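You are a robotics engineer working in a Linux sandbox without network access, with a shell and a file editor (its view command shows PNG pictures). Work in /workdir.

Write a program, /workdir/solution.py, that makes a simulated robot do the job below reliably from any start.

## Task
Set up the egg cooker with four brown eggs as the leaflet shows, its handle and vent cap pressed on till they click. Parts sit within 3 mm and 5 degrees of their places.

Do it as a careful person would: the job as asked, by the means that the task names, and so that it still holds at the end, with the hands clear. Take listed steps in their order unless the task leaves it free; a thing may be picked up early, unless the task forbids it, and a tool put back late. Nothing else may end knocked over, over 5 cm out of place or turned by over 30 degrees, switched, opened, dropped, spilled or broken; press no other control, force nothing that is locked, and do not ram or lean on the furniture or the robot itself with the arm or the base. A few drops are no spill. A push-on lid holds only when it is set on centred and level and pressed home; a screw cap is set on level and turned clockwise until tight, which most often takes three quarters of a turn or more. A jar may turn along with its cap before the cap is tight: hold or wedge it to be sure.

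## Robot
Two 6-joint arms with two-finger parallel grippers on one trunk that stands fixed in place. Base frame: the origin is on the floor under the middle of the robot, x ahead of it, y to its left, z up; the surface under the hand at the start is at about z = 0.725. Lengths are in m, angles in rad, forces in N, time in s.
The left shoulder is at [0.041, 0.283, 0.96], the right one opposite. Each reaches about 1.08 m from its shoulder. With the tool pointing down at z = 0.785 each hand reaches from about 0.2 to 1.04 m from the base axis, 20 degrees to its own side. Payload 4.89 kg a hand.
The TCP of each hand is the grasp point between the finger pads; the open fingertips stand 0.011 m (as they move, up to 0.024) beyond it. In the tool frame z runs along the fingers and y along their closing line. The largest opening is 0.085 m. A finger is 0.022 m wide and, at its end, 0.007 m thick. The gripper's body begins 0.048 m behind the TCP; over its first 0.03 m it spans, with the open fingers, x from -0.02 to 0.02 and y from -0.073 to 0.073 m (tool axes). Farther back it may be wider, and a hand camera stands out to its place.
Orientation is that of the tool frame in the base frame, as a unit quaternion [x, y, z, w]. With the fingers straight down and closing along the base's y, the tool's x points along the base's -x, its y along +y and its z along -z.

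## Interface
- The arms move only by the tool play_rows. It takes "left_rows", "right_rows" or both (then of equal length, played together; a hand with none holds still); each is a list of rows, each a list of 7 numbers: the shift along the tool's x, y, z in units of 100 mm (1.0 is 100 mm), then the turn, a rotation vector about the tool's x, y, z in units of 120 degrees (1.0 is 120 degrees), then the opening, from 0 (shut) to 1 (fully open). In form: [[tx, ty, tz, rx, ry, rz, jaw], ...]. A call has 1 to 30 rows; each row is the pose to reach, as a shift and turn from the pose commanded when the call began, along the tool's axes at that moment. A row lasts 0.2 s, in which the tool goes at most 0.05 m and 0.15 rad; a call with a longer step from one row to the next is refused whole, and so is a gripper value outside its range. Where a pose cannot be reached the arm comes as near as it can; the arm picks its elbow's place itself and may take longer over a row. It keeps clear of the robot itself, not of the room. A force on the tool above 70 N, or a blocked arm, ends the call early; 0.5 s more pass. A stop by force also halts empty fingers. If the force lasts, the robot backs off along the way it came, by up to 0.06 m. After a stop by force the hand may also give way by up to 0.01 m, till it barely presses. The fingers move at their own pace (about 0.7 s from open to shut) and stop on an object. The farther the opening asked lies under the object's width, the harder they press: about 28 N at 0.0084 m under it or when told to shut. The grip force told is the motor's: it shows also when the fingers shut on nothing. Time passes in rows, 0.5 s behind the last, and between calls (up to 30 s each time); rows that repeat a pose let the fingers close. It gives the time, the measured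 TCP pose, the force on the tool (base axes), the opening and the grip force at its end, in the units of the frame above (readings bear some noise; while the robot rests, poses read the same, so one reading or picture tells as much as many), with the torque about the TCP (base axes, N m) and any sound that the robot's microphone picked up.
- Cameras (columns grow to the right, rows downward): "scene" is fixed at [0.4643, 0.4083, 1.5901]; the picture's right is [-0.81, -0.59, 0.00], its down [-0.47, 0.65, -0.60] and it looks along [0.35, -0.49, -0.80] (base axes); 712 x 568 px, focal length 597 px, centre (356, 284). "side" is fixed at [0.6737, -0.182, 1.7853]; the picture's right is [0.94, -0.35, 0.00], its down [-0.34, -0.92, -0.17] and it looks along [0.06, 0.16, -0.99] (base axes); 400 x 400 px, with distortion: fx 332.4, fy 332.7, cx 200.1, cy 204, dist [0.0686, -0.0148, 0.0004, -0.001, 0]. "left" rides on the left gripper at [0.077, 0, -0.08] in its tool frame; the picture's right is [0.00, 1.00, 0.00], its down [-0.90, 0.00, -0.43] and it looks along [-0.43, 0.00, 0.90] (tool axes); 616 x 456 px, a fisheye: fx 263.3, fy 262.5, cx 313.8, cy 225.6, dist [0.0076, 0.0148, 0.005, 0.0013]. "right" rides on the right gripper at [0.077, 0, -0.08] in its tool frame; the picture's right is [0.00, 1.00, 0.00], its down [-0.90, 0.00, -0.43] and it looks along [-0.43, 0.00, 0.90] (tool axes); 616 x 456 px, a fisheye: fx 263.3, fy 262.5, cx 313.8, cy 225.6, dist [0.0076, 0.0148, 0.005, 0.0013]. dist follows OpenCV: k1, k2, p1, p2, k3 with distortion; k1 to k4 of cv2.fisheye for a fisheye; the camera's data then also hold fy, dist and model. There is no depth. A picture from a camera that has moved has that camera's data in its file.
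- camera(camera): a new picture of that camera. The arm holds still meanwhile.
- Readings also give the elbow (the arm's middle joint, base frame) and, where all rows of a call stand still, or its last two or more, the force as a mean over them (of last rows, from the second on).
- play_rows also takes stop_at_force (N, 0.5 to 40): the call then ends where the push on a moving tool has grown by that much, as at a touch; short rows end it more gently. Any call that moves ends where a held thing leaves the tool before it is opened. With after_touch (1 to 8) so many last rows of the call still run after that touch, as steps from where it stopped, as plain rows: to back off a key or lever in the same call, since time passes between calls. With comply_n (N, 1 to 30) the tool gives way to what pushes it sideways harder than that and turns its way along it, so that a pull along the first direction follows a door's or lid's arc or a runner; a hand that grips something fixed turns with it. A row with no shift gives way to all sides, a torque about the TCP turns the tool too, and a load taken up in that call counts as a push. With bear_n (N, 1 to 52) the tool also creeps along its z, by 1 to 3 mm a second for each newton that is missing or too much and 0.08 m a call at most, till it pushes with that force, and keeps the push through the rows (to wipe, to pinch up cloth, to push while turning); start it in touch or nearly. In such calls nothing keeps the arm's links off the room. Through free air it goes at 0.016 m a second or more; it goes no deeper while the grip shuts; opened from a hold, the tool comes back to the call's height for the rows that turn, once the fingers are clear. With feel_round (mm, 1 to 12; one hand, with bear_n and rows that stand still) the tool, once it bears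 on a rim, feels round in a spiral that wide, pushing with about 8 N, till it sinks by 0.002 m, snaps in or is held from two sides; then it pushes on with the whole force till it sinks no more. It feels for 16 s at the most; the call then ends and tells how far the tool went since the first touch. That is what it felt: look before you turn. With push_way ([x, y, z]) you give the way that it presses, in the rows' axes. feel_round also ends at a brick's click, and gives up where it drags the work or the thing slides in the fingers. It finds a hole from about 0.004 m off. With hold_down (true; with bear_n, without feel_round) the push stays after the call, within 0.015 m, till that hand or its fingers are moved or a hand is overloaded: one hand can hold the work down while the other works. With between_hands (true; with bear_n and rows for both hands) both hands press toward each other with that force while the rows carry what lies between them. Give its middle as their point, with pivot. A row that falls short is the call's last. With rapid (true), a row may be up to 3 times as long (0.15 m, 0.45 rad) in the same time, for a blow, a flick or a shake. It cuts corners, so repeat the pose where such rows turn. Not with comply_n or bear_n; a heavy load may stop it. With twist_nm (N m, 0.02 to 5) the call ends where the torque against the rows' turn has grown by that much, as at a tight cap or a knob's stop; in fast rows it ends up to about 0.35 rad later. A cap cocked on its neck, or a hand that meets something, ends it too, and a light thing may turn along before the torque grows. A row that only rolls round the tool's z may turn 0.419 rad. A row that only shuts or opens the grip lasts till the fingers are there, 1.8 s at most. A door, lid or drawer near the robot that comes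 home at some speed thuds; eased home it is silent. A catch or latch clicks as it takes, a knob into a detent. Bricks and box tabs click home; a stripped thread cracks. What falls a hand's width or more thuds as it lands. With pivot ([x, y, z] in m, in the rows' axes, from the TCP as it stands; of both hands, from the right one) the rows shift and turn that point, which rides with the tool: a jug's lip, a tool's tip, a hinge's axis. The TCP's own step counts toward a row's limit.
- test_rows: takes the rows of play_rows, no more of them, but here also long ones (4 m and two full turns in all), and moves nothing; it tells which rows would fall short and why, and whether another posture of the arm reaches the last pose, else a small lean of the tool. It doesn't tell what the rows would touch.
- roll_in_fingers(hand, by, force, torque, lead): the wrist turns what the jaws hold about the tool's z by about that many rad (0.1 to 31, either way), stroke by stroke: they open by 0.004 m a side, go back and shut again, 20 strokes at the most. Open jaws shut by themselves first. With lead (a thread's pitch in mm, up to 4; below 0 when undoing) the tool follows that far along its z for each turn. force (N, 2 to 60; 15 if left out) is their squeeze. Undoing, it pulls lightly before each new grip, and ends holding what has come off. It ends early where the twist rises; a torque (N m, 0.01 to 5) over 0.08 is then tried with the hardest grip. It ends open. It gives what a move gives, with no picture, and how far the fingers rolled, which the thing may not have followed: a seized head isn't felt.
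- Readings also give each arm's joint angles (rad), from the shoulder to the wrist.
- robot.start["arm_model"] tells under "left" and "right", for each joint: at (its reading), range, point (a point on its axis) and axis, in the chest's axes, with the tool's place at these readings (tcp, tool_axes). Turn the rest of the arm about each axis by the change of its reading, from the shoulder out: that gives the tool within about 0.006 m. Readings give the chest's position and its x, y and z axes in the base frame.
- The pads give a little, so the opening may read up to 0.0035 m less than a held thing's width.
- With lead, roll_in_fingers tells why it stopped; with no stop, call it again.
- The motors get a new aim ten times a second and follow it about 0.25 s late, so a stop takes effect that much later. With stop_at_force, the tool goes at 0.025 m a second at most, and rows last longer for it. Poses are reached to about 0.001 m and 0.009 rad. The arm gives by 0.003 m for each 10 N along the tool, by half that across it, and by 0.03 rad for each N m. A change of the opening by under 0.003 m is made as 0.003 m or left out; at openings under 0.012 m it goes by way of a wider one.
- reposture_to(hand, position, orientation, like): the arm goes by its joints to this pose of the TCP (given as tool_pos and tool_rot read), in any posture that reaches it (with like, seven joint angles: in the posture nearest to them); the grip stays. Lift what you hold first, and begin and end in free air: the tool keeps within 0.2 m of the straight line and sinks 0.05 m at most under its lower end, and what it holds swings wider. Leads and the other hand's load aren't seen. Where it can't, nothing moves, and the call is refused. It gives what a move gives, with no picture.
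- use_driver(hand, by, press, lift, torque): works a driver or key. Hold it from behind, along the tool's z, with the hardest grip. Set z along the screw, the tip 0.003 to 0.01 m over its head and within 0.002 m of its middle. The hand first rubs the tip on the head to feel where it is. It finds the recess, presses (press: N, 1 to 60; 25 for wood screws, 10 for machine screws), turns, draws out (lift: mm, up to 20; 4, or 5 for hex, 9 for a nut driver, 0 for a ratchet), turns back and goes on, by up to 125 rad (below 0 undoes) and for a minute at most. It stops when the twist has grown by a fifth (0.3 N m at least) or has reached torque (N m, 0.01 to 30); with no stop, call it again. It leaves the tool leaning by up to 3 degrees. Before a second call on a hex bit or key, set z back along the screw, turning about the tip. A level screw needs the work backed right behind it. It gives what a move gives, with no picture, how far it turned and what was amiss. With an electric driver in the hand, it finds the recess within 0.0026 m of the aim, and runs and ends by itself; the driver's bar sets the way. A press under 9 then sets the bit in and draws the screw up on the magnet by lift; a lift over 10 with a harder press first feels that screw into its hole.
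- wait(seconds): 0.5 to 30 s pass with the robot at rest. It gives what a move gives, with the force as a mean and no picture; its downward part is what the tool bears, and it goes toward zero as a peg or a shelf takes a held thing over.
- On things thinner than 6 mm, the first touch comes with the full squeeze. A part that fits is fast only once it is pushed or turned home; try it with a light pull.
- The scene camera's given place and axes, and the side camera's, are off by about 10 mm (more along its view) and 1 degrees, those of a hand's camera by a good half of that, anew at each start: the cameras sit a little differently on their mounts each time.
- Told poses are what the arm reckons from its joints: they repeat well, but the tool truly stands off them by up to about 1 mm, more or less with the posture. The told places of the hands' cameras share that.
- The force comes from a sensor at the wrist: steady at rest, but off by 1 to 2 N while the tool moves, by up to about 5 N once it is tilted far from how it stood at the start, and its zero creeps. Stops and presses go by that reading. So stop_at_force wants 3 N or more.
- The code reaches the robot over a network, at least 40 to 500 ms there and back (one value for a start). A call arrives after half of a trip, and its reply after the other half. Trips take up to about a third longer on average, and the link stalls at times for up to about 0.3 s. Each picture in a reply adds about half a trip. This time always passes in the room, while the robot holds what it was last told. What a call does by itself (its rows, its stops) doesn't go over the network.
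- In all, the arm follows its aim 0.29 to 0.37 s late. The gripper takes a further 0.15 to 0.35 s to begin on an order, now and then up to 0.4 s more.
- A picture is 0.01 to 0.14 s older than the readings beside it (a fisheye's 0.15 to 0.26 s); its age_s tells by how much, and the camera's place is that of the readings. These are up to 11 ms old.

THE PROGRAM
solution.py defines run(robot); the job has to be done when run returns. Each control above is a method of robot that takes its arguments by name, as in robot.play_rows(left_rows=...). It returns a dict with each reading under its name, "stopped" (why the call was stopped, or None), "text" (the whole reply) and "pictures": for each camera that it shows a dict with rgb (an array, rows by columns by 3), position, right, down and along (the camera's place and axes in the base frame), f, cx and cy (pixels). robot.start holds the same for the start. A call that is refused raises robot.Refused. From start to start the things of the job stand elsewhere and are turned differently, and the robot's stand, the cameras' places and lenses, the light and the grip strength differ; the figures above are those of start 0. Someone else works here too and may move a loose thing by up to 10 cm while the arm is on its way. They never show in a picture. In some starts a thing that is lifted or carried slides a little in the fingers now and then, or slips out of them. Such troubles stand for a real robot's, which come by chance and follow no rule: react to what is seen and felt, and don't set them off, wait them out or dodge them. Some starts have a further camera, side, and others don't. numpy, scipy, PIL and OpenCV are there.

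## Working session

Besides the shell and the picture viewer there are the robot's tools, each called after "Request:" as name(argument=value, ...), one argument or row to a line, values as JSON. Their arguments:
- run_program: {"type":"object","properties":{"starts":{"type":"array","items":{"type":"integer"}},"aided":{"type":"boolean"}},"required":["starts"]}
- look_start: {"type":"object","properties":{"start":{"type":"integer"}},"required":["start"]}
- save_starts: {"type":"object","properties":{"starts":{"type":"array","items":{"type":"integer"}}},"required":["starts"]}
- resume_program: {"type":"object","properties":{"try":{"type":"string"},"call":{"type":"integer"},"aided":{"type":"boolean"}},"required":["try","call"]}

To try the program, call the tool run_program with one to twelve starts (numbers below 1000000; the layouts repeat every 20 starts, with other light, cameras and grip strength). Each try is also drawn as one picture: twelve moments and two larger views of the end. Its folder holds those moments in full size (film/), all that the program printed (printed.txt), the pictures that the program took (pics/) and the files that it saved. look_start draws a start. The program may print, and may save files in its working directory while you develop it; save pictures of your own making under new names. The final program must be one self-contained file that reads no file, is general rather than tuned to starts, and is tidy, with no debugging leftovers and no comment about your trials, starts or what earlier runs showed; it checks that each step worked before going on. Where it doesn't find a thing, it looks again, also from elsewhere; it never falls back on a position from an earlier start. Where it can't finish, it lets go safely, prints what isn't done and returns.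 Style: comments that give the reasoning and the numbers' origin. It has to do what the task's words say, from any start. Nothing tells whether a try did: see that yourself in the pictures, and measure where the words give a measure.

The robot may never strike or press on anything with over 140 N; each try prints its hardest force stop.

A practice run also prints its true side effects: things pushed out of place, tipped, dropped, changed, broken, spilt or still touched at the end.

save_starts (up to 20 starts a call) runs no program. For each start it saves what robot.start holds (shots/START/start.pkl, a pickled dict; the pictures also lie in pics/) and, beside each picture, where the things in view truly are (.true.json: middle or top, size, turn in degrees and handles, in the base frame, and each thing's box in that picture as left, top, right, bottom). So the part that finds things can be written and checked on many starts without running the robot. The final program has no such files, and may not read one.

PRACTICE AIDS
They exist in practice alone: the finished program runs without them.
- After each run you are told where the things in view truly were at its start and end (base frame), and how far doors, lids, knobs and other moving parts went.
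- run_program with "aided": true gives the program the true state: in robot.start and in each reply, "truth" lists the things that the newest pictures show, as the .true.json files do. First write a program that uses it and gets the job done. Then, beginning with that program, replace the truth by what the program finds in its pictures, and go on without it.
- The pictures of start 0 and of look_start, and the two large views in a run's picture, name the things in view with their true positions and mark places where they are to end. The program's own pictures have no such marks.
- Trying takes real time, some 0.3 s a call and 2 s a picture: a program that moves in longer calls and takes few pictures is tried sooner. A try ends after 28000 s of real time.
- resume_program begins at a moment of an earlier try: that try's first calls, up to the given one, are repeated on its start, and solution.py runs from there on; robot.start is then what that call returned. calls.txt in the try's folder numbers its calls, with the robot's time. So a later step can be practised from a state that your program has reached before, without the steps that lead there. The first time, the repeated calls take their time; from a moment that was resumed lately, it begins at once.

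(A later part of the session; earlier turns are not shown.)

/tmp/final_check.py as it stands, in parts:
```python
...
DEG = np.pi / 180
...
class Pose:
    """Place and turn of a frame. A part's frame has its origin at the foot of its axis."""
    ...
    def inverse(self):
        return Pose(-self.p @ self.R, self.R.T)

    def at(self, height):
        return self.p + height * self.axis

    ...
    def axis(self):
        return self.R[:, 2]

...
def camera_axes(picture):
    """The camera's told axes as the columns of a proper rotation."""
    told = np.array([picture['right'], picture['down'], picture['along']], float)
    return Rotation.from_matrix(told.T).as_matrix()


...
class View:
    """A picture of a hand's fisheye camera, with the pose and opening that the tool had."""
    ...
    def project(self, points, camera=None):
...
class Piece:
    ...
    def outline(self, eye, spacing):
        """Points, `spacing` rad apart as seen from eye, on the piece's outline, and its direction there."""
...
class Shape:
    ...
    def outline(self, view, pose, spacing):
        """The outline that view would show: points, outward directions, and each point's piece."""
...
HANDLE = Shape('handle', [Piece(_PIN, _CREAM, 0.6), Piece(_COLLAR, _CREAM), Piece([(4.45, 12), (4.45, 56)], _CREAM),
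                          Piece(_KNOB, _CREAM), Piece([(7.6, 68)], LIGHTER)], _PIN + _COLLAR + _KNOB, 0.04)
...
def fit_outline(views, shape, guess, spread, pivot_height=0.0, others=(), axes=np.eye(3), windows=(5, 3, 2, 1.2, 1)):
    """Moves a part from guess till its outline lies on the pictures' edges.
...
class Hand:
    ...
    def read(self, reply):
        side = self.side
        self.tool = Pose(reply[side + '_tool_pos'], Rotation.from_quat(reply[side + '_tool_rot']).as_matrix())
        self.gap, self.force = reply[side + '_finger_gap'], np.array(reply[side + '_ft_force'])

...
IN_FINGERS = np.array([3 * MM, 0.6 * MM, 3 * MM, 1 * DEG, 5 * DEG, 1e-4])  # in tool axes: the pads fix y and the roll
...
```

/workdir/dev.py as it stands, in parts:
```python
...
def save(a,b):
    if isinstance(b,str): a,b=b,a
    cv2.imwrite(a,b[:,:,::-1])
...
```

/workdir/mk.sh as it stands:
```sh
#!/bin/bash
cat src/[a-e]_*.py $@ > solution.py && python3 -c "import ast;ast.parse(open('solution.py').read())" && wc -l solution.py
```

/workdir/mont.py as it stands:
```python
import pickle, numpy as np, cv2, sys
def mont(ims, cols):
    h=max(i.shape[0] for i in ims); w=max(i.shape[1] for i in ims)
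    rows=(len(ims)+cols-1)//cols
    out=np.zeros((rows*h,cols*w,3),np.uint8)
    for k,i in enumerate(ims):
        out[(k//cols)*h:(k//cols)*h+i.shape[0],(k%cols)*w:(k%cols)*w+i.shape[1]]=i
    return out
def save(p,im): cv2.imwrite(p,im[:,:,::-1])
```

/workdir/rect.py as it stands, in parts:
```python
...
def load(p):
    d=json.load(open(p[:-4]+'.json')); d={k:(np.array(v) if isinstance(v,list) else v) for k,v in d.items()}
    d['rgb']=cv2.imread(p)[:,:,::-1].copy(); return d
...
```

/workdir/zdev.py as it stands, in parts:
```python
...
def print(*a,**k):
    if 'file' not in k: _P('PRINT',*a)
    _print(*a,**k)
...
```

```bash
cd /workdir && cat src/b_shape.py
```

```text
# ---------------------------------------------------------------- outlines of round parts

# Weights on the step of log(R, G, B) from just outside an outline to just inside it.
LIGHTER, DARKER = np.full(3, 1 / 3), np.full(3, -1 / 3)
GREENER, BROWNER = np.array([-1.6, 2.0, -0.4]), np.array([1.5, -1.0, -0.5])


class Piece:
    """A convex piece of a round part, from its profile: (radius, height) in mm. One pair makes a circle."""

    def __init__(self, profile, tints=(), weight=1.0):
        self.profile = np.array(profile, float) * MM
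        self.tints, self.weight = np.reshape(tints, (-1, 3)), weight
        angles = np.arange(96) * 2 * np.pi / 96
        self.surface = np.concatenate([np.c_[r * np.cos(angles), r * np.sin(angles), np.full(96, z)]
                                       for r, z in self.profile])

    def outline(self, eye, spacing):
        """Points, `spacing` rad apart as seen from eye, on the piece's outline, and its direction there."""
        ahead = unit(self.surface.mean(0) - eye)
        across = unit(np.cross(ahead, np.eye(3)[np.argmin(np.abs(ahead))]))
        q = (self.surface - eye) @ np.array([across, np.cross(ahead, across), ahead]).T
        flat = (q[:, :2] / np.maximum(q[:, 2:], 1e-3)).astype(np.float32)
        hull = cv2.convexHull(flat, returnPoints=False)[:, 0]
        ring = self.surface[np.r_[hull, hull[0]]]
        length = np.r_[0, np.cumsum(np.linalg.norm(np.diff(unit(ring - eye), axis=0), axis=1))]
        count = int(np.clip(length[-1] / spacing, 12, 240))

        def along(offset):
            s = (np.arange(count) + offset) % count * length[-1] / count
            return np.stack([np.interp(s, length, ring[:, k]) for k in range(3)], -1)

        points = along(0)
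        ray, chord = unit(points - eye), unit(along(0.3) - eye) - unit(along(-0.3) - eye)
        return points, unit(np.cross(chord, ray))


class Shape:
    """A round part: the pieces whose outlines show, and the solid (radius, height in mm) that hides things."""

    def __init__(self, name, pieces, solid, faint, opaque=True):
        self.name, self.pieces, self.opaque = name, pieces, opaque
        self.faint = faint  # a step in log colour that counts as half an edge
        solid = np.array(solid, float) * MM
        self.height, self.radius = solid[:, 1].max(), solid[:, 0].max()
        self.levels = np.linspace(solid[0, 1], self.height, 1 + int(self.height / MM))
        self.radii = np.interp(self.levels, solid[:, 1], solid[:, 0])

    def hides(self, pose, eye, points, margin):
        """True where the line of sight passes through the part, taken as a stack of discs grown by margin."""
        to_part = pose.inverse()
        eye = to_part(eye)
        ray = to_part(points) - eye
        share = (self.levels - eye[2]) / np.where(np.abs(ray[:, 2:]) < 1e-9, 1e-9, ray[:, 2:])
        radius = np.hypot(eye[0] + share * ray[:, :1], eye[1] + share * ray[:, 1:2])
        return ((radius < self.radii + margin) & (share > 0) & (share < 0.99)).any(1)

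    def distance(self, pose, points):
        """How far each point is from the part."""
        q = pose.inverse()(points)
        outside = np.maximum(np.hypot(q[:, :1], q[:, 1:2]) - self.radii, 0)
        return np.hypot(outside, q[:, 2:] - self.levels).min(1)

    def extent(self, pose, direction):
        """How far each disc of the stack reaches along a direction, counted from the base frame's origin."""
        along = pose.axis @ direction
        return pose.p @ direction + self.levels * along + self.radii * np.sqrt(max(1 - along ** 2, 0))

    def outline(self, view, pose, spacing):
        """The outline that view would show: points, outward directions, and each point's piece."""
        eye = pose.inverse()(view.camera.p)
        parts = [piece.outline(eye, spacing / view.picture['f']) for piece in self.pieces]
        points = pose(np.concatenate([part[0] for part in parts]))
        outward = np.concatenate([part[1] for part in parts]) @ pose.R.T
        index = np.concatenate([np.full(len(part[0]), k) for k, part in enumerate(parts)])
        return points, outward, index

    def contrast(self, step, index, plain):
        """How much a step in log colour (inside less outside) looks like this part's edge.

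        A step of the wrong tint counts `plain` times its size, as the background can be anything.
        """
        size = np.linalg.norm(step, axis=-1) / np.sqrt(3)
        for k, piece in enumerate(self.pieces):
            if len(piece.tints):
                mine = index == k
                size[mine] = np.maximum((step[mine] @ piece.tints.T).max(-1), plain * size[mine])
        return size


# The profiles were fitted to calibrated pictures of the parts; the overall sizes agree to about 0.2 mm.
_WALL = [(81.7, 9), (85.4, 50), (85.4, 61), (84.6, 64)]
BASE = Shape('base', [Piece(_WALL, LIGHTER), Piece([(55.7, 40.2)])], _WALL, 0.08, opaque=False)
BASE_RIM = Shape('base', [Piece(_WALL, LIGHTER)], _WALL, 0.08, opaque=False)  # the rack covers the heating plate

_ALONG = -np.cos(np.linspace(0.04, np.pi - 0.04, 40))  # from the pointed end (-1) to the blunt end (1)
_SHELL = np.c_[np.sqrt(1 - _ALONG ** 2) * np.polyval([-1.85, -0.3, 2.66, 21.21], _ALONG), 28.58 * (1 + _ALONG)]
EGG = Shape('egg', [Piece(_SHELL, BROWNER)], _SHELL, 0.06)

_PIN = [(3, 0), (4.2, 1.5), (4.2, 10.4)]
_COLLAR = [(6.9, 10.5), (6.9, 12), (4.45, 18.3)]
_KNOB = [(4.5, 51.3), (9.46, 55.1), (9.46, 65.5), (7.6, 68)]
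_CREAM = (BROWNER, LIGHTER)  # in the shade it is only browner than the board; against wood it is only lighter
HANDLE = Shape('handle', [Piece(_PIN, _CREAM, 0.6), Piece(_COLLAR, _CREAM), Piece([(4.45, 12), (4.45, 56)], _CREAM),
                          Piece(_KNOB, _CREAM), Piece([(7.6, 68)], LIGHTER)], _PIN + _COLLAR + _KNOB, 0.04)

# The lid is clear, so both faces of its 2 mm wall make an edge.
_DOME = [(79.8, 0), (79.1, 45), (78.2, 52), (77, 58), (74.6, 64.6), (71.2, 70.5), (67.1, 75.5), (60.2, 81.8),
         (52, 86.5), (42, 89.4), (30, 90.6)]
_INSIDE = [(77.8, 0), (77.1, 45), (76.2, 51.7), (75.1, 57.5), (72.8, 63.8), (69.6, 69.4), (65.7, 74.1), (59, 80.2),
           (51.2, 84.7), (41.6, 87.4), (29.8, 88.6)]
_NECK = [(12.5, 90.7), (12.5, 105.6)]
LID = Shape('lid', [Piece(_DOME), Piece(_INSIDE, (), 0.6), Piece(_NECK, (), 2), Piece([(8.1, 105.6)], DARKER, 2)],
            _DOME + _NECK, 0.03, opaque=False)

_STEM, _HEAD = [(5.5, 0), (5.5, 9.9)], [(16, 10.3), (16, 20.8), (13.1, 24)]
CAP = Shape('cap', [Piece(_HEAD, GREENER), Piece([(13.1, 24)], LIGHTER, 0.4), Piece(_STEM)], _STEM + _HEAD, 0.05)

# The rack is found by its dots; its outline serves to spot it from afar and to tell what it hides.
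RACK = Shape('rack', [Piece([(72, 0), (72, 4)], GREENER)], [(72, 0), (72, 4), (67, 4.1), (67, 24)], 0.08, opaque=False)
# One of the rack's cups, placed by the foot of the egg in it: it hides the egg's lower end.
CUP = Shape('cup', [], [(12.5, -1.4), (21.5, 18.6)], 0)


@dataclass
class Fit:
    """A part's pose, and how well the pictures bear it out."""
    pose: Pose
    seen: float = 0.0  # the share of its outline that is in sight
    support: float = 0.0  # the share of that which lies within 1 px of an edge
    closeness: float = 0.0  # the like, but graded by the miss: it tells which of two postures fits better


def edge_normals(view, points, outward):
    uv = view.project(points)
    along = view.project(points + 1e-4 * np.cross(outward, unit(points - view.camera.p))) - uv
    normal = unit(along[..., ::-1] * [1, -1])
    return uv, normal * np.sign(np.sum(normal * (view.project(points + 1e-4 * outward) - uv), -1, keepdims=True))


def find_edges(view, shape, pose, window, others):
    """For each visible point of the outline, the best edge across it within about `window` pixels."""
    points, outward, index = shape.outline(view, pose, 3)
    eye = view.camera.p
    keep = view.sees(points + 0.5 * MM * outward)
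    if shape.opaque:
        keep &= ~shape.hides(pose, eye, points, -0.6 * MM)
    for other, other_pose in others:
        keep &= ~other.hides(other_pose, eye, points, 1.5 * MM)
    points, outward, index, seen = points[keep], outward[keep], index[keep], keep.mean()
    if len(points) < 8:
        return None
    uv, normal = edge_normals(view, points, outward)
    offsets = np.arange(-np.ceil(2 * window) - 2, np.ceil(2 * window) + 2.1, 0.5)
    line = uv[:, None] + offsets[:, None] * normal[:, None]
    sideways = (normal[:, ::-1] * [1, -1])[:, None]
    colour = np.mean([np.exp(sample(view.log, line + k * sideways)) for k in (-1.5, 0, 1.5)], 0)
    offsets, inside, outside = offsets[2:-2], colour[:, :-4], colour[:, 4:]
    strength = shape.contrast(np.log(inside / outside), index, 0.25)
    # An edge is placed where the colour itself changes fastest: its logarithm would lean to the dark side.
    slope = np.linalg.norm(inside - outside, axis=-1)
    crest = (slope[:, 1:-1] >= slope[:, :-2]) & (slope[:, 1:-1] > slope[:, 2:])
    merit = (strength / (strength + shape.faint))[:, 1:-1] * crest
    best = np.argmax(merit * np.exp(-0.5 * (offsets[1:-1] / window) ** 2), 1)
    rows = np.arange(len(best))
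    a, b, c = (slope[rows, best + k] for k in range(3))
    miss = offsets[best + 1] + 0.25 * np.clip((c - a) / np.maximum(2 * b - a - c, 1e-6), -1, 1)
    slopes = np.stack([np.sum((view.project(points + 1e-4 * e) - uv) * normal, -1) for e in np.eye(3)], -1) / 1e-4
    return points, slopes, miss, merit[rows, best], index, seen


def fit_outline(views, shape, guess, spread, pivot_height=0.0, others=(), axes=np.eye(3), windows=(5, 3, 2, 1.2, 1)):
    """Moves a part from guess till its outline lies on the pictures' edges.

    spread holds the prior's deviations: three shifts and three turns along `axes`, about the point at
    pivot_height. `others` are (shape, pose) pairs that may hide the part.
    """
    pivot, x = guess.at(pivot_height), np.zeros(6)
    basis = np.kron(np.eye(2), axes) * spread
    weights = np.array([piece.weight for piece in shape.pieces])
    for window in np.repeat(windows, 2):
        step = basis @ x
        found = [find_edges(view, shape, guess.moved(step, pivot), window, others) for view in views]
        found = [edges for edges in found if edges is not None]
        if not found:
            return Fit(guess)
        points, slopes, miss, merit, index = (np.concatenate([edges[k] for edges in found]) for k in range(5))
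        J = np.c_[slopes, np.cross(points - pivot - step[:3], slopes)] @ basis
        dx = np.zeros(6)
        for _ in range(5):
            # Neighbouring points err together, so each counts as if it were good to 1 px only.
            w = weights[index] * merit ** 2 / (1 + ((miss - J @ dx) / (0.5 * window)) ** 2) ** 2
            dx = np.linalg.solve(J.T @ (w[:, None] * J) + np.eye(6), J.T @ (w * miss) - x)
        x = x + dx
    on_edge, miss = np.clip(2 * merit, 0, 1), np.abs(miss - J @ dx)
    return Fit(guess.moved(basis @ x, pivot), np.mean([edges[5] for edges in found]),
               np.average(on_edge * (miss < 1), weights=weights[index]),
               np.average(on_edge / (1 + (miss / 0.5) ** 2), weights=weights[index]))


def scan(view, shape, guess, half, count):
    """The `count` likeliest places of a part within half (x, y) of guess, at its height and turn; best first."""
    soft = cv2.GaussianBlur(view.log, (0, 0), 1.2)
    # Scaled to the step that an edge of that blur makes, from outside to inside along +u and +v.
    across, down = (cv2.Sobel(soft, -1, *order, scale=-0.4) for order in ((1, 0), (0, 1)))
    weights = np.array([piece.weight for piece in shape.pieces])
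    clear = view.clear_map(4)
    # The outline changes little within a block, so it is worked out once for each.
    pitch, cells = 2 * MM, 15
    ticks = (np.arange(cells) - cells // 2) * pitch
    shifts = np.stack([*np.meshgrid(ticks, ticks, indexing='ij'), np.zeros((cells, cells))], -1)
    blocks = [np.arange(-n, n + 1) * cells * pitch for n in np.ceil(np.array(half) / (cells * pitch) - 0.5)]
    score = np.zeros((len(blocks[0]), cells, len(blocks[1]), cells))
    for i, x in enumerate(blocks[0]):
        for j, y in enumerate(blocks[1]):
            pose = guess.shifted([x, y, 0])
            if not view.in_frame(view.project(pose.at(shape.height / 2))):
                continue
            points, outward, index = shape.outline(view, pose, 3 if shape.radius < 0.03 else 7)
            if shape.opaque:
                keep = ~shape.hides(pose, view.camera.p, points, -0.6 * MM)
                points, outward, index = points[keep], outward[keep], index[keep]
            normal = edge_normals(view, points, outward)[1][:, None, None]
            uv = view.project(points[:, None, None] + shifts)
            du, dv = sample(across, uv), sample(down, uv)
            right_way = shape.contrast(du * normal[..., :1] + dv * normal[..., 1:], index, 0.1)
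            crosswise = shape.contrast(dv * normal[..., :1] - du * normal[..., 1:], index, 0.1)
            # Grain and print have edges every way; only those that run along the outline count.
            merit = (right_way - crosswise) / (right_way + crosswise + shape.faint)
            score[i, :, j] = np.average(merit * sample(clear, uv / 4), 0, weights[index])
    score = score.reshape(len(blocks[0]) * cells, -1)
    rows, columns = np.nonzero(score == ndimage.maximum_filter(score, 9))
    peaks = sorted(zip(rows, columns), key=lambda peak: -score[peak])[:count]
    corner = np.array([blocks[0][0], blocks[1][0], 0]) + shifts[0, 0]
    return [(guess.shifted(corner + np.array([*peak, 0]) * pitch), score[peak]) for peak in peaks]
```

```bash
cd /workdir && cat src/c_hand.py && sed -n 1,20p src/d_job.py
```

```text
# ---------------------------------------------------------------- hands

class Setback(Exception):
    """An attempt went wrong. The step starts again by looking at how things stand."""


class Unfinished(Exception):
    """The job can't be taken further."""


def pointing_down(yaw=0.0, lean=0.0):
    """Tool turn with the fingers down. Lean swings them towards the azimuth `yaw`; the camera is on the other side."""
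    return turn(UP * yaw) @ turn([0, -lean, 0]) @ np.diag([-1.0, 1, -1])


def tool_yaw(R):
    return wrap(bearing(R[:, 1]) - np.pi / 2)


def hand_spheres(tool, opening):
    """Middles and radii of spheres that enclose fingers, gripper, camera and wrist."""
    half, tip = opening / 2 / MM, finger_reach(opening) / MM
    spheres = [(0, side * y, z, r) for side in (1, -1) for y, z, r in
               ((half + 3, tip - 9, 10), (half + 6, tip - 28, 13), (half + 19, tip - 48, 15), (45, -66, 26))]
    spheres = np.array(spheres + [(77, 0, -80, 22), (0, 0, -85, 42), (0, 0, -145, 50), (0, 0, -215, 75)]) * MM
    return tool(spheres[:, :3]), spheres[:, 3]


@dataclass
class Load:
    """What a hand holds."""
    part: 'Part'
    held: Pose  # in the tool frame
    gap: float
    home: Pose  # where it was taken from

    @property
    def lean(self):
        """The lean that the hand needs to stand the part upright; pi if the fingers hold it by its ends."""
        x, y, z = self.held.axis
        return float(np.arctan2(-x, -z)) if abs(y) < 0.4 else np.pi


class Hand:
    """One arm with its gripper and camera, commanded in poses of the base frame."""

    FULL_OPENING = 85 * MM

    def __init__(self, robot, side):
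        self.robot, self.side = robot, side
        self.read(robot.start)
        self.aim, self.opening, self.load = self.tool, self.FULL_OPENING, None
        picture = robot.start['pictures'][side]
        self.told_mount = self.mount = self.tool.inverse() @ Pose(picture['position'], camera_axes(picture))
        self.calibrated = self.clicked = False
        chest = Pose(robot.start['chest position'], np.array(robot.start['chest axes']).T)
        self.shoulder = chest(robot.start['arm_model'][side]['point'][0])

    def read(self, reply):
        side = self.side
        self.tool = Pose(reply[side + '_tool_pos'], Rotation.from_quat(reply[side + '_tool_rot']).as_matrix())
        self.gap, self.force = reply[side + '_finger_gap'], np.array(reply[side + '_ft_force'])

    def call(self, control, **arguments):
        """One call of the robot. A click may come with any reply, so each is listened to."""
        try:
            reply = control(**arguments)
        except self.robot.Refused as refusal:
            raise Setback(f'the robot refused a call ({refusal})') from refusal
        heard = ' '.join(line for line in reply['text'].splitlines() if line.startswith('heard'))
        self.clicked = (self.clicked or 'snap' in heard or 'click' in heard) and 'pop' not in heard
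        return reply

    @property
    def yaw(self):
        return tool_yaw(self.aim.R)

    @property
    def carried(self):
        """The held part's pose in the base frame."""
        return self.tool @ self.load.held

    def within_reach(self, point, radius=0.87):
        """The point, drawn in towards the shoulder if need be. Fingers down, the arm reaches 0.885 m at z = 0.97."""
        shrink = min(1.0, radius / apart(point, self.shoulder))
        return np.r_[self.shoulder[:2] + (np.array(point[:2]) - self.shoulder[:2]) * shrink, point[2]]

    def rows_to(self, goal, step):
        """Rows along the straight way from the commanded pose to goal, within the limits of 50 mm and 0.15 rad."""
        way = self.aim.inverse() @ goal
        twist = Rotation.from_matrix(way.R).as_rotvec()
        count = int(np.ceil(max(1e-6, np.linalg.norm(way.p) / step, np.linalg.norm(twist) / 0.14)))
        whole = np.r_[way.p / 0.1, twist / (120 * DEG)]
        jaw = min(self.opening / self.FULL_OPENING, 1.0)
        return [[*map(float, whole * k / count), jaw] for k in range(1, count + 1)]

    def halfway(self, goal):
        """The wrist can't turn through the back, so a big turn goes by way of this upright pose."""
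        return Pose(self.within_reach(self.aim.p), pointing_down((self.yaw + tool_yaw(goal.R)) / 2))

    def can_reach(self, *goals):
        rows = [self.rows_to(goal, 4.0)[-1] for goal in (self.halfway(goals[0]), *goals)]
        return 'every row is in reach' in self.call(self.robot.test_rows, **{self.side + '_rows': rows})['text']

    def play(self, rows, **options):
        """Plays rows and keeps track of the commanded pose. True if the call was stopped early."""
        reply = self.call(self.robot.play_rows, **{self.side + '_rows': rows}, **options)
        self.read(reply)
        last = np.array(rows[-1])
        self.aim = self.aim @ Pose(last[:3] * 0.1, turn(last[3:6] * 120 * DEG))
        stopped = bool(reply['stopped'])
        # After a stop, a press or a pose out of reach, the robot goes on from where it is. Otherwise the
        # reading is the commanded pose give or take 0.5 mm, and taking in a third of the difference ends any drift.
        error = np.r_[self.tool.p - self.aim.p, Rotation.from_matrix(self.tool.R @ self.aim.R.T).as_rotvec()]
        lost_track = stopped or 'bear_n' in options or np.linalg.norm(error[:3]) > 3 * MM
        self.aim = self.aim.moved(error * (1 if lost_track else 1 / 3), self.aim.p)
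        if self.load and ('left the tool' in reply['text'] or self.gap < self.load.gap - 2.8 * MM):
            name, self.load = self.load.part.name, None
            raise Setback(f'the {name} slipped out of the fingers')
        return stopped

    def move(self, point=None, R=None, opening=None, step=0.04, guard=None):
        """Goes straight to a pose and lets the arm settle. With a guard (N), True if a touch ended the move."""
        goal = Pose(self.aim.p if point is None else point, self.aim.R if R is None else R)
        if abs(tool_yaw(goal.R) - self.yaw) > 2:
            between = self.halfway(goal)
            self.move(between.p, between.R)
        self.opening = self.opening if opening is None else opening
        options = {'stop_at_force': guard} if guard else {}
        while True:
            rows = self.rows_to(goal, step)
            # One more row at the goal: the arm lags by 0.37 s, and a picture may be 0.26 s old.
            if self.play((rows + rows[-1:])[:30], **options):
                if guard:
                    return True
                raise Setback('the hand met something on its way')
            if len(rows) < 30:
                return False

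    def rise(self, height, **options):
        if height > self.aim.p[2] + MM:
            self.move([*self.aim.p[:2], height], **options)

    def press(self, force):
        """Bears straight down with a force, then rests where the tool got to."""
        self.play(self.rows_to(self.aim, 1.0) * 5, bear_n=force, push_way=[*map(float, -UP @ self.aim.R)])
        # The commanded pose is left half a millimetre too deep for each newton of the push.
        rest, self.aim = self.aim, self.aim.shifted(-0.5 * MM * force * UP)
        self.move(rest.p)

    def set_fingers(self, opening):
        self.opening = opening
        self.play(self.rows_to(self.aim, 1.0))

    def let_go(self, opening):
        self.load = None
        self.set_fingers(opening)

    def look(self):
        picture = self.call(self.robot.camera, camera=self.side)['pictures'][self.side]
        # The camera's axes are told with one more digit than the tool's quaternion.
        tool = Pose(self.tool.p, camera_axes(picture) @ self.told_mount.R.T)
        return View(picture, tool, self.mount, self.gap, self.calibrated)


# ---------------------------------------------------------------- the parts

TABLE = 0.725  # from the task's text
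BOARD = TABLE + 8 * MM  # the prep boards' top
RACK_SEAT, LID_SEAT = 50 * MM, 56 * MM  # the base's two ledges, over its foot
HANDLE_SEAT, EGG_SEAT = 14 * MM, 5.4 * MM  # the feet of handle and egg, over the rack's foot
CAP_SEAT = 98 * MM  # the cap's foot, over the lid's foot
CUP_RING = 44.5 * MM  # the cups lie on this circle, midway between the rows of dots
EGG_PIVOT = 21 * MM  # an egg rocks in its conical cup about this point of its axis
PATCH = (0.19, 0.22)  # half the size of the patch of table that is searched in one picture
TOPPLED = 30 * DEG  # a part that leans more than this has fallen over

# Priors for the fits: deviations of three shifts and three turns.
STANDING = np.array([3 * MM, 3 * MM, 0.3 * MM, 1e-4, 1e-4, 1e-4])
ANY_HEIGHT = np.array([3 * MM, 3 * MM, 5 * MM, 1e-4, 1e-4, 1e-4])
LEANING = np.array([3 * MM, 3 * MM, 3 * MM, 6 * DEG, 6 * DEG, 1e-4])
LYING = np.array([4 * MM, 4 * MM, 8 * MM, 12 * DEG, 12 * DEG, 12 * DEG])
IN_CUP = np.array([0.5 * MM, 0.5 * MM, 0.8 * MM, 8 * DEG, 8 * DEG, 1e-4])
```

```bash
cd /workdir && ./mk.sh zdev.py
```

```text
1653 solution.py
```

Request:
run_program(
  starts=[111],
  aided=true,
)

```text
start 111: the program ran to its end; ended at 495 s after 305 calls; force stops 0; side effects: none; picture: runs/029_start111/film.png
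truly, at the start (base frame, m): egg cooker base middle [0.788, -0.055, 0.757], turned -99.0 degrees; egg rack middle [0.884, 0.181, 0.745], turned -87.0 degrees; brown egg middle [0.689, 0.217, 0.767], turned -87.0 degrees; brown egg middle [0.764, 0.221, 0.767], turned -87.0 degrees; brown egg middle [0.693, 0.142, 0.767], turned -87.0 degrees; brown egg middle [0.768, 0.146, 0.767], turned -87.0 degrees; dome lid middle [0.835, -0.323, 0.786], turned -102.0 degrees; rack handle middle [0.696, -0.233, 0.769], turned -102.0 degrees; steam vent cap middle [0.673, -0.34, 0.745], turned -102.0 degrees; white prep board middle [0.808, 0.186, 0.741], turned -87.0 degrees; grey prep board middle [0.777, -0.311, 0.735], turned -102.0 degrees
truly, at the end (base frame, m): egg cooker base middle [0.775, -0.055, 0.757], turned -99.0 degrees; egg rack middle [0.775, -0.055, 0.787], turned -98.0 degrees; brown egg middle [0.811, -0.028, 0.809], turned -50.0 degrees; brown egg middle [0.802, -0.09, 0.809], turned -140.0 degrees; brown egg middle [0.74, -0.082, 0.809], turned -50.0 degrees; brown egg middle [0.749, -0.019, 0.809], turned -140.0 degrees; dome lid middle [0.776, -0.055, 0.834], turned -102.0 degrees; rack handle middle [0.775, -0.055, 0.823], turned -102.0 degrees; steam vent cap middle [0.776, -0.055, 0.891], turned -102.0 degrees; grey prep board middle [0.777, -0.311, 0.735], turned -102.0 degrees; white prep board middle [0.808, 0.186, 0.741], turned -87.0 degrees; yellow beaker middle [0.885, -0.55, 0.769], turned -90.0 degrees
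The egg cooker is set up.
```

```bash
cd /workdir && cp solution_final_028.py solution.py && sed -n '/STEP put_handle/,/STEP put_egg/p' runs/029_start111/trace.txt | sed -n '/GRIPPED/,$p' | sed -E 's/ +/ /g' | cut -c1-170
```

```text
 113.1 GRIPPED handle lean 0
 115.0 play r 6 [695.4 -232.9 829.4] e [-0.1 -0.4 -0.2] F [0.3 0.0 -0.9] gap 18.4 
 117.5 play r 9 [695.3 -233.0 918.8] e [-0.2 -0.3 0.1] F [0.2 0.1 -1.0] gap 18.4 
 119.8 play r 8 [775.9 -54.2 917.5] e [0.7 0.1 -1.3] F [0.2 -0.5 -0.3] gap 18.4 
 119.8 look #26 call 77 right [775.9 -54.2 917.5] yaw 0
 119.8 fit handle [26] sup 0.68 seen 0.56 [775.5 -54.0 843.2] lean[0.1 -0.2] yaw -0.0 | err[-0.5 -0.1 0.2] ttilt 0 tyaw -12
 119.8 fit handle [26] sup 0.66 seen 0.56 [775.5 -54.2 843.1] lean[0.0 0.1] yaw -0.0 | err[-0.4 -0.2 0.1] ttilt 0 tyaw -12
 119.8 HOLD handle [0.6 -0.0 74.1] tilt 179.9 to 180.0 | err[-0.6 -0.2 0.4] ttilt 0 tyaw -12
 119.8 dots 26 13 [775.1 -54.4 774.7] lean[-0.8 0.1] yaw -9.0 | err[-0.1 0.6 -0.3] ttilt 0 tyaw -8
 122.9 play r 6 [775.9 -54.3 877.8] e [0.5 0.1 0.0] F [0.2 -0.1 0.0] gap 18.4 {'stop_at_force': 4} 
 122.9 look #27 call 79 right [775.9 -54.3 877.8] yaw -0
 122.9 fit handle [27] sup 0.76 seen 0.55 [776.1 -54.5 803.0] lean[-0.1 0.2] yaw -0.1 | err[-0.0 -0.4 -0.0] ttilt 0 tyaw -12
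 122.9 fit handle [27] sup 0.75 seen 0.56 [776.2 -54.5 802.5] lean[0.0 0.1] yaw -0.1 | err[0.2 -0.4 -0.5] ttilt 0 tyaw -12
 122.9 HOLD handle [0.6 -0.0 74.1] tilt 179.9 to 180.0 | err[-0.6 -0.4 0.7] ttilt 0 tyaw -12
 122.9 dots 27 12 [775.2 -54.2 774.7] lean[-0.6 -0.1] yaw -9.0 | err[0.1 0.8 -0.3] ttilt 0 tyaw -8
 124.5 play r 2 [775.6 -54.2 874.8] e [0.1 0.0 0.0] F [0.7 -0.3 0.0] gap 18.4 
 126.6 play r 10 [775.7 -54.4 864.7] e [0.2 -0.2 6.9] F [0.2 0.1 0.4] gap 18.4 {'stop_at_force': 3.5} STOP 
 126.6 look #28 call 82 right [775.7 -54.4 864.7] yaw -0
 126.6 fit handle [28] sup 0.69 seen 0.55 [776.0 -54.6 791.1] lean[-0.9 0.2] yaw -0.1 | err[-0.5 0.5 1.1] ttilt 0 tyaw -12
 126.6 fit handle [28] sup 0.62 seen 0.55 [774.5 -54.4 792.8] lean[0.0 0.1] yaw -0.1 | err[-1.5 0.6 2.8] ttilt 0 tyaw -12
 126.6 HOLD handle [1.3 0.1 71.9] tilt 179.9 to 180.0 | err[-1.5 0.6 2.8] ttilt 0 tyaw -12
 128.8 play r 5 [776.2 -54.1 864.4] e [0.5 0.3 -0.3] F [-2.4 -0.8 13.1] gap 18.4 {'bear_n': 14, 'push_way': [0.0019999960000080027, 0.0019999960000079997, 0.9999960000079
 129.9 play r 2 [776.0 -54.1 864.7] e [-0.2 0.0 0.3] F [0.5 -0.3 0.6] gap 18.4 
 131.7 play r 5 [775.8 -53.9 863.4] e [-0.3 0.2 -1.1] F [-4.1 -2.4 20.6] gap 18.4 {'bear_n': 22, 'push_way': [0.0033333216543684936, 0.001333328098787792, 0.9999935555806
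 132.8 play r 2 [775.8 -54.0 863.4] e [0.0 -0.1 0.0] F [-0.3 -0.5 2.6] gap 18.4 
 134.3 play r 1 [776.0 -54.0 862.9] e [0.2 -0.1 -0.5] F [0.3 -0.4 0.0] gap 30.4 
 135.8 play r 4 [776.0 -53.8 903.0] e [0.2 0.1 -0.2] F [0.0 0.2 -0.6] gap 30.4 
 135.8 STEP put_egg (0, 0) call 88
```

```bash
cd /workdir && cat vw.py && cat runs/028_start111/pics/100_right.json && grep -n "class View" -A75 src/a_view.py
```

```text
# vw.py run:i,j,k ... : montage of a run's pictures
exec(open('dev.py').read())
ims=[]
for a in sys.argv[1:]:
    r,ids=a.split(':'); V=loadnew('runs/'+r)
    for i in ids.split(','):
        im=V[int(i)].picture['rgb'].copy(); im=cv2.resize(im[:,40:-40],None,fx=0.75,fy=0.75,interpolation=cv2.INTER_AREA); cv2.putText(im,r[4:]+' '+i,(5,15),0,0.5,(255,255,0)); ims.append(im)
save('v/a.png',mont(ims,min(len(ims),3)))
{"position": [0.698, -0.0561, 0.9588], "right": [0.0017, 1.0, -0.0038], "down": [0.9038, 0.0002, 0.4279], "along": [0.4279, -0.0043, -0.9038], "f": 263.3, "cx": 313.8, "cy": 225.6, "fy": 262.5, "dist": [0.0076, 0.0148, 0.005, 0.0013], "model": "fisheye", "age_s": 0.216}122:class View:
123-    """A picture of a hand's fisheye camera, with the pose and opening that the tool had."""
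124-
125-    def __init__(self, picture, tool, mount, gap, calibrated=True):
126-        self.picture, self.tool, self.gap, self.calibrated = picture, tool, gap, calibrated
127-        self.camera = tool @ mount
128-        # In logarithms a step across an edge hardly depends on exposure or colour cast;
129-        # the 16 keeps the grain of dark places from blowing up.
130-        self.log = np.log(cv2.GaussianBlur(picture['rgb'].astype(np.float32), (0, 0), 0.6) + 16)
131-
132-    def project(self, points, camera=None):
133-        camera, pic = camera or self.camera, self.picture
134-        q = (points - camera.p) @ camera.R
135-        radius = np.maximum(np.hypot(q[..., 0], q[..., 1]), 1e-12)
136-        angle = np.arctan2(radius, q[..., 2])
137-        k, a2 = pic['dist'], angle * angle
138-        scale = angle * (1 + a2 * (k[0] + a2 * (k[1] + a2 * (k[2] + a2 * k[3])))) / radius
139-        return np.stack([pic['cx'] + pic['f'] * q[..., 0] * scale, pic['cy'] + pic['fy'] * q[..., 1] * scale], -1)
140-
141-    def in_frame(self, uv):
142-        """True where a pixel lies inside the picture and inside the fisheye's image circle."""
143-        rows, columns = self.log.shape[:2]
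144-        off_centre = np.hypot(uv[..., 0] - self.picture['cx'], uv[..., 1] - self.picture['cy'])
145-        return (uv[..., 1] > 4) & (uv[..., 1] < rows - 5) & (off_centre < columns / 2 - 14)
146-
147-    def behind_gripper(self, points):
148-        """True where the line of sight to a point passes through the fingers or the gripper's body."""
149-        to_tool = self.tool.inverse()
150-        eye = to_tool(self.camera.p)
151-        ray = to_tool(points) - eye
152-        ray = np.where(np.abs(ray) < 1e-9, 1e-9, ray)
153-        half, tip = self.gap / 2, finger_reach(self.gap)
154-        # Boxes round pad, finger and body: sizes from the task's text, with 1 to 2 mm to spare.
155-        boxes = [((-0.0125, half - 0.001, tip - 0.045), (0.0125, half + 0.012, tip + 0.001)),
156-                 ((-0.020, half - 0.003, tip - 0.075), (0.020, half + 0.022, tip - 0.030)),
157-                 ((-0.022, half, tip - 0.090), (0.022, 0.075, tip - 0.050)),
158-                 ((-0.022, 0.0, -0.15), (0.022, 0.075, -0.046))]
159-        hidden = np.zeros(ray.shape[:-1], bool)
160-        for low, high in boxes:
161-            for mirror in (np.array([1, 1, 1]), np.array([1, -1, 1])):
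162-                a, b = (low * mirror - eye) / ray, (high * mirror - eye) / ray
163-                enter, leave = np.minimum(a, b).max(-1), np.maximum(a, b).min(-1)
164-                hidden |= (enter < leave) & (enter < 1) & (leave > 0)
165-        return hidden
166-
167-    def sees(self, points):
168-        return self.in_frame(self.project(points)) & ~self.behind_gripper(points)
169-
170-    def clear_map(self, every):
171-        """1 at every so-manieth pixel that shows the room rather than the gripper or the black border."""
172-        pic = self.picture
173-        v, u = np.mgrid[:self.log.shape[0]:every, :self.log.shape[1]:every]
174-        x, y = (u - pic['cx']) / pic['f'], (v - pic['cy']) / pic['fy']
175-        angle = np.hypot(x, y)  # near enough for a mask: the distortion is under 3 %
176-        rays = np.stack([x * np.sinc(angle / np.pi), y * np.sinc(angle / np.pi), np.cos(angle)], -1)
177-        return cv2.erode(self.sees(self.camera(rays)).astype(np.float32), np.ones((3, 3)))
178-
179-
180-# ---------------------------------------------------------------- dots
181-
182-# The rack's plate has four rows of dark steam holes, the cap's top a ring of twelve; measured in pictures.
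183-DOT_HEIGHT = 4.3 * MM
184-DOTS = np.array([r * MM * heading(k * np.pi / 2) + DOT_HEIGHT * UP for k in range(4) for r in (20, 44, 54, 64)])
185-VENT_RING, VENT_HEIGHT = 7 * MM, 24.4 * MM
186-
187-
188-def greenness(log):
189-    return log[..., 1] - 0.8 * log[..., 0] - 0.2 * log[..., 2]
190-
191-
192-def dark_spots(view, plane, half, radius, on_green):
193-    """Round dark spots of that radius within a square of a plane, as complex numbers in that plane."""
194-    pitch = radius / 4.4
195-    ticks = np.arange(-half, half, pitch)
196-    grid = plane(np.stack([*np.meshgrid(ticks, ticks), np.zeros((len(ticks),) * 2)], -1))
197-    flat = sample(view.log, view.project(grid))
```

```bash
cd /workdir && cat dev.py && cat > u1.py <<'E'
exec(open('dev.py').read())
import json
from PIL import Image
L=pickle.load(open('runs/029_start111/log.pkl','rb'))
S=pickle.load(open('shots/0/start.pkl','rb')) if os.path.exists('shots/0/start.pkl') else None
e=L[26]; mount=Pose(*e['mount'])
pic=e['pic']; told=Pose(e['p'],e['R']).inverse()@Pose(pic['position'],camera_axes(pic))
def view(n):
    j=json.load(open(f'runs/028_start111/pics/{n}_right.json')); j['rgb']=np.array(Image.open(f'runs/028_start111/pics/{n}_right.png').convert('RGB'))
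    tool=Pose(j['position'],camera_axes(j))@told.inverse()
    return View(j,tool,mount,0.0184)
held=Pose([0.6e-3,0,74.1e-3],np.diag([-1.,1,-1]))
ims=[]
f=lambda v:np.round(v,1)
for n in ['098','100','103','107','109','112','117','122','126','131','135','139','143','146','149','154']:
    v=view(n); g=v.tool@held
    a=fit_outline([v],HANDLE,g,IN_FINGERS,0.06,(),v.tool.R)
    h=v.tool.inverse()@a.pose
    print(n,'tool',f(v.tool.p*1e3),'lean',f(np.arcsin(v.tool.axis[:2])/DEG),'fit foot',f(h.p*1e3),'mid',f(h.at(0.06)*1e3),'ax',f(h.axis[:2]/DEG),round(a.support,2),round(a.closeness,2))
    if n in('098','100','103','107','109','112','117','122'):
        c=v.project(g.at(0.03)); x0,y0=int(c[0])-35,int(c[1])-55
        im=cv2.resize(v.picture['rgb'][y0:y0+110,x0:x0+70],None,fx=5,fy=5,interpolation=cv2.INTER_CUBIC)
        im2=im.copy()
        for q in v.project(HANDLE.outline(v,g,3)[0]): cv2.circle(im2,tuple(np.round((q-[x0,y0]+0.5)*5-0.5).astype(int)),1,(255,0,0),-1)
        ims.append(im2)
save('v/a.png',mont(ims,4))
E
python3 u1.py
```

```text
import glob,pickle,os,time,sys
for f in sorted(glob.glob('src/[a-e]_*.py')): exec(compile(open(f).read(),f,'exec'))
from mont import mont
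def save(a,b):
    if isinstance(b,str): a,b=b,a
    cv2.imwrite(a,b[:,:,::-1])
np.set_printoptions(precision=2,suppress=True,linewidth=200)
c,s=np.cos(np.radians(25.7)),np.sin(np.radians(25.7))
NOM=Pose([0.077,0,-0.08],np.array([[0,1,0],[-c,0,-s],[-s,0,c]]).T)
def mkview(e,mount):
    v=View(e['pic'],Pose(e['p'],camera_axes(e['pic'])@NOM.R.T),mount,e['gap']); v.e=e; return v
def tr(e,name,near=None):
    T=[t for t in e['truth'] if t['name']==name]
    if not T: return None
    near=e['p'] if near is None else near
    return min(T,key=lambda t:np.linalg.norm(np.array(t['centre'])-near))
def tpose(t):
    return Pose([*t['centre'][:2],(t['foot_top_z'][0]+t['centre'][2]-t['size'][2]/2)/2],turn(UP*np.radians(t['yaw']+90)))
def loadrun(run,verbose=False):
    L=pickle.load(open(run+'/log.pkl','rb')); f=run+'/cal.pkl'
    if os.path.exists(f) and not verbose: M={k:Pose(*v) for k,v in pickle.load(open(f,'rb')).items()}
    else:
        M={}
        for side in ('left','right'):
            E=[e for e in L if e['tag']=='egg rack' and e['side']==side and e['p'][2]<0.9][:3]
            if len(E)<3: continue
            t=tpose(tr(E[0],'egg rack')); t.p[2]=0.733 if side=='left' else 0.775
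            t0=time.time(); V=[mkview(e,NOM) for e in E]; r=calibrate(V,NOM,t)
            if r is None: print(run,side,'FAILED',[m and len(m[1]) for m in [match_dots(v,t,0.04,8) for v in V]]); continue
            M[side]=r[0]
            if verbose:
                V=[mkview(e,r[0]) for e in E]
                P=[fit_dots(v,match_dots(v,r[1],0.02,7),np.array([.01,.01,.01,.1,.1,.1])) for v in V]
                print(run[5:],side,(r[0].p-NOM.p)*1e3,Rotation.from_matrix(r[0].R@NOM.R.T).as_rotvec()/DEG,'rack',(r[1].p-t.p)*1e3,round((r[1].yaw-t.yaw)/DEG,1),'views',np.abs([(p.p-r[1].p)*1e3 for p in P]).max(0),round(max(p.tilt for p in P)/DEG,2),round(time.time()-t0,1))
        pickle.dump({k:(v.p,v.R) for k,v in M.items()},open(f,'wb'))
    return [mkview(e,M[e['side']]) for e in L if e['side'] in M]
RUNS=sorted(glob.glob('runs/00[89]*'))
import re
from PIL import Image
def loadnew(run):
    L=pickle.load(open(run+'/log.pkl','rb')); V=[]
    F=sorted([f for f in glob.glob(run+'/pics/*.png') if '/000_' not in f],key=lambda f:int(os.path.basename(f).split('_')[0]))
    assert len(F)==len(L),(len(F),len(L))
    class Lazy:
        def __len__(s): return len(L)
        def __getitem__(s,i):
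            e=L[i]; f=F[i]
            v=View(dict(e['pic'],rgb=np.array(Image.open(f).convert('RGB'))),Pose(e['p'],e['R']),Pose(*e['mount']),e['gap']); v.e=e; v.n=i; return v
    z=Lazy(); z.L=L; return z
098 tool [774.6 -54.9 919.1] lean [-0.2 -0.2] fit foot [ 0.5 -0.  74.9] mid [ 0.6  0.  14.9] ax [0.1 0. ] 0.63 0.49
100 tool [774.7 -55.3 878.4] lean [-0.2 -0.3] fit foot [ 1.6 -0.1 72.1] mid [ 0.2 -0.1 12.1] ax [-1.4 -0. ] 0.61 0.42
103 tool [777.3 -55.5 865. ] lean [-0.2 -0.2] fit foot [ 1.7  0.  71.7] mid [ 2.3  0.1 11.7] ax [0.6 0. ] 0.76 0.5
107 tool [777.6 -54.6 912.7] lean [-0.2 -0.3] fit foot [ 1.9  0.1 74.2] mid [ 1.   0.1 14.2] ax [-0.9  0. ] 0.67 0.53
109 tool [778.1 -56.3 874.4] lean [-0.2 -0.3] fit foot [ 2.   0.  73.5] mid [ 1.4  0.1 13.5] ax [-0.6  0.1] 0.78 0.55
112 tool [780.3 -55.4 864.9] lean [-0.2 -0.2] fit foot [ 5.4  0.5 74.5] mid [ 0.6  0.1 14.7] ax [-4.6 -0.4] 0.81 0.6
117 tool [782.1 -56.  865.3] lean [2.4 0.3] fit foot [10.4  0.2 72.4] mid [ 1.6  0.1 13. ] ax [-8.4 -0.1] 0.74 0.57
122 tool [777.8 -55.7 864.8] lean [ 7.4 -0.2] fit foot [12.8  0.4 73. ] mid [ 0.9  0.1 14.2] ax [-11.4  -0.3] 0.85 0.67
126 tool [780.4 -54.8 866. ] lean [9.5 0.1] fit foot [ 0.1  0.  75.2] mid [-0.3 -0.2 15.2] ax [-0.4 -0.1] 0.59 0.46
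131 tool [776.7 -58.1 864.6] lean [14.4  0.9] fit foot [ 1.  -0.  74.9] mid [ 0.2 -0.1 14.9] ax [-0.7 -0.1] 0.46 0.35
135 tool [777.8 -55.8 865.3] lean [17.4 -0.3] fit foot [ 1.7 -0.2 73.3] mid [ 0.4 -0.  13.3] ax [-1.2  0.2] 0.51 0.37
139 tool [777.8 -56.6 864.4] lean [20.4  0.4] fit foot [-3.8 -0.  74.7] mid [ 0.6 -0.1 14.8] ax [ 4.2 -0. ] 0.49 0.36
143 tool [778.6 -56.3 912.2] lean [24.1 -0.6] fit foot [ 2.9 -0.1 74.1] mid [ 1.6 -0.1 14.1] ax [-1.3 -0.1] 0.52 0.39
146 tool [773.3 -56.2 874.5] lean [27.8  0.1] fit foot [ 6.5 -0.2 71.7] mid [ 0.5 -0.1 12. ] ax [-5.7  0.1] 0.67 0.46
149 tool [773.2 -56.4 871.5] lean [27.7  0.6] fit foot [ 1.  -0.4 71.8] mid [-0.7 -0.2 11.8] ax [-1.6  0.2] 0.47 0.33
154 tool [767.8 -55.9 862.8] lean [28.3  0.2] fit foot [ 2.4 -0.1 74.2] mid [ 1.5 -0.2 14.2] ax [-0.8 -0.1] 0.59 0.41
```

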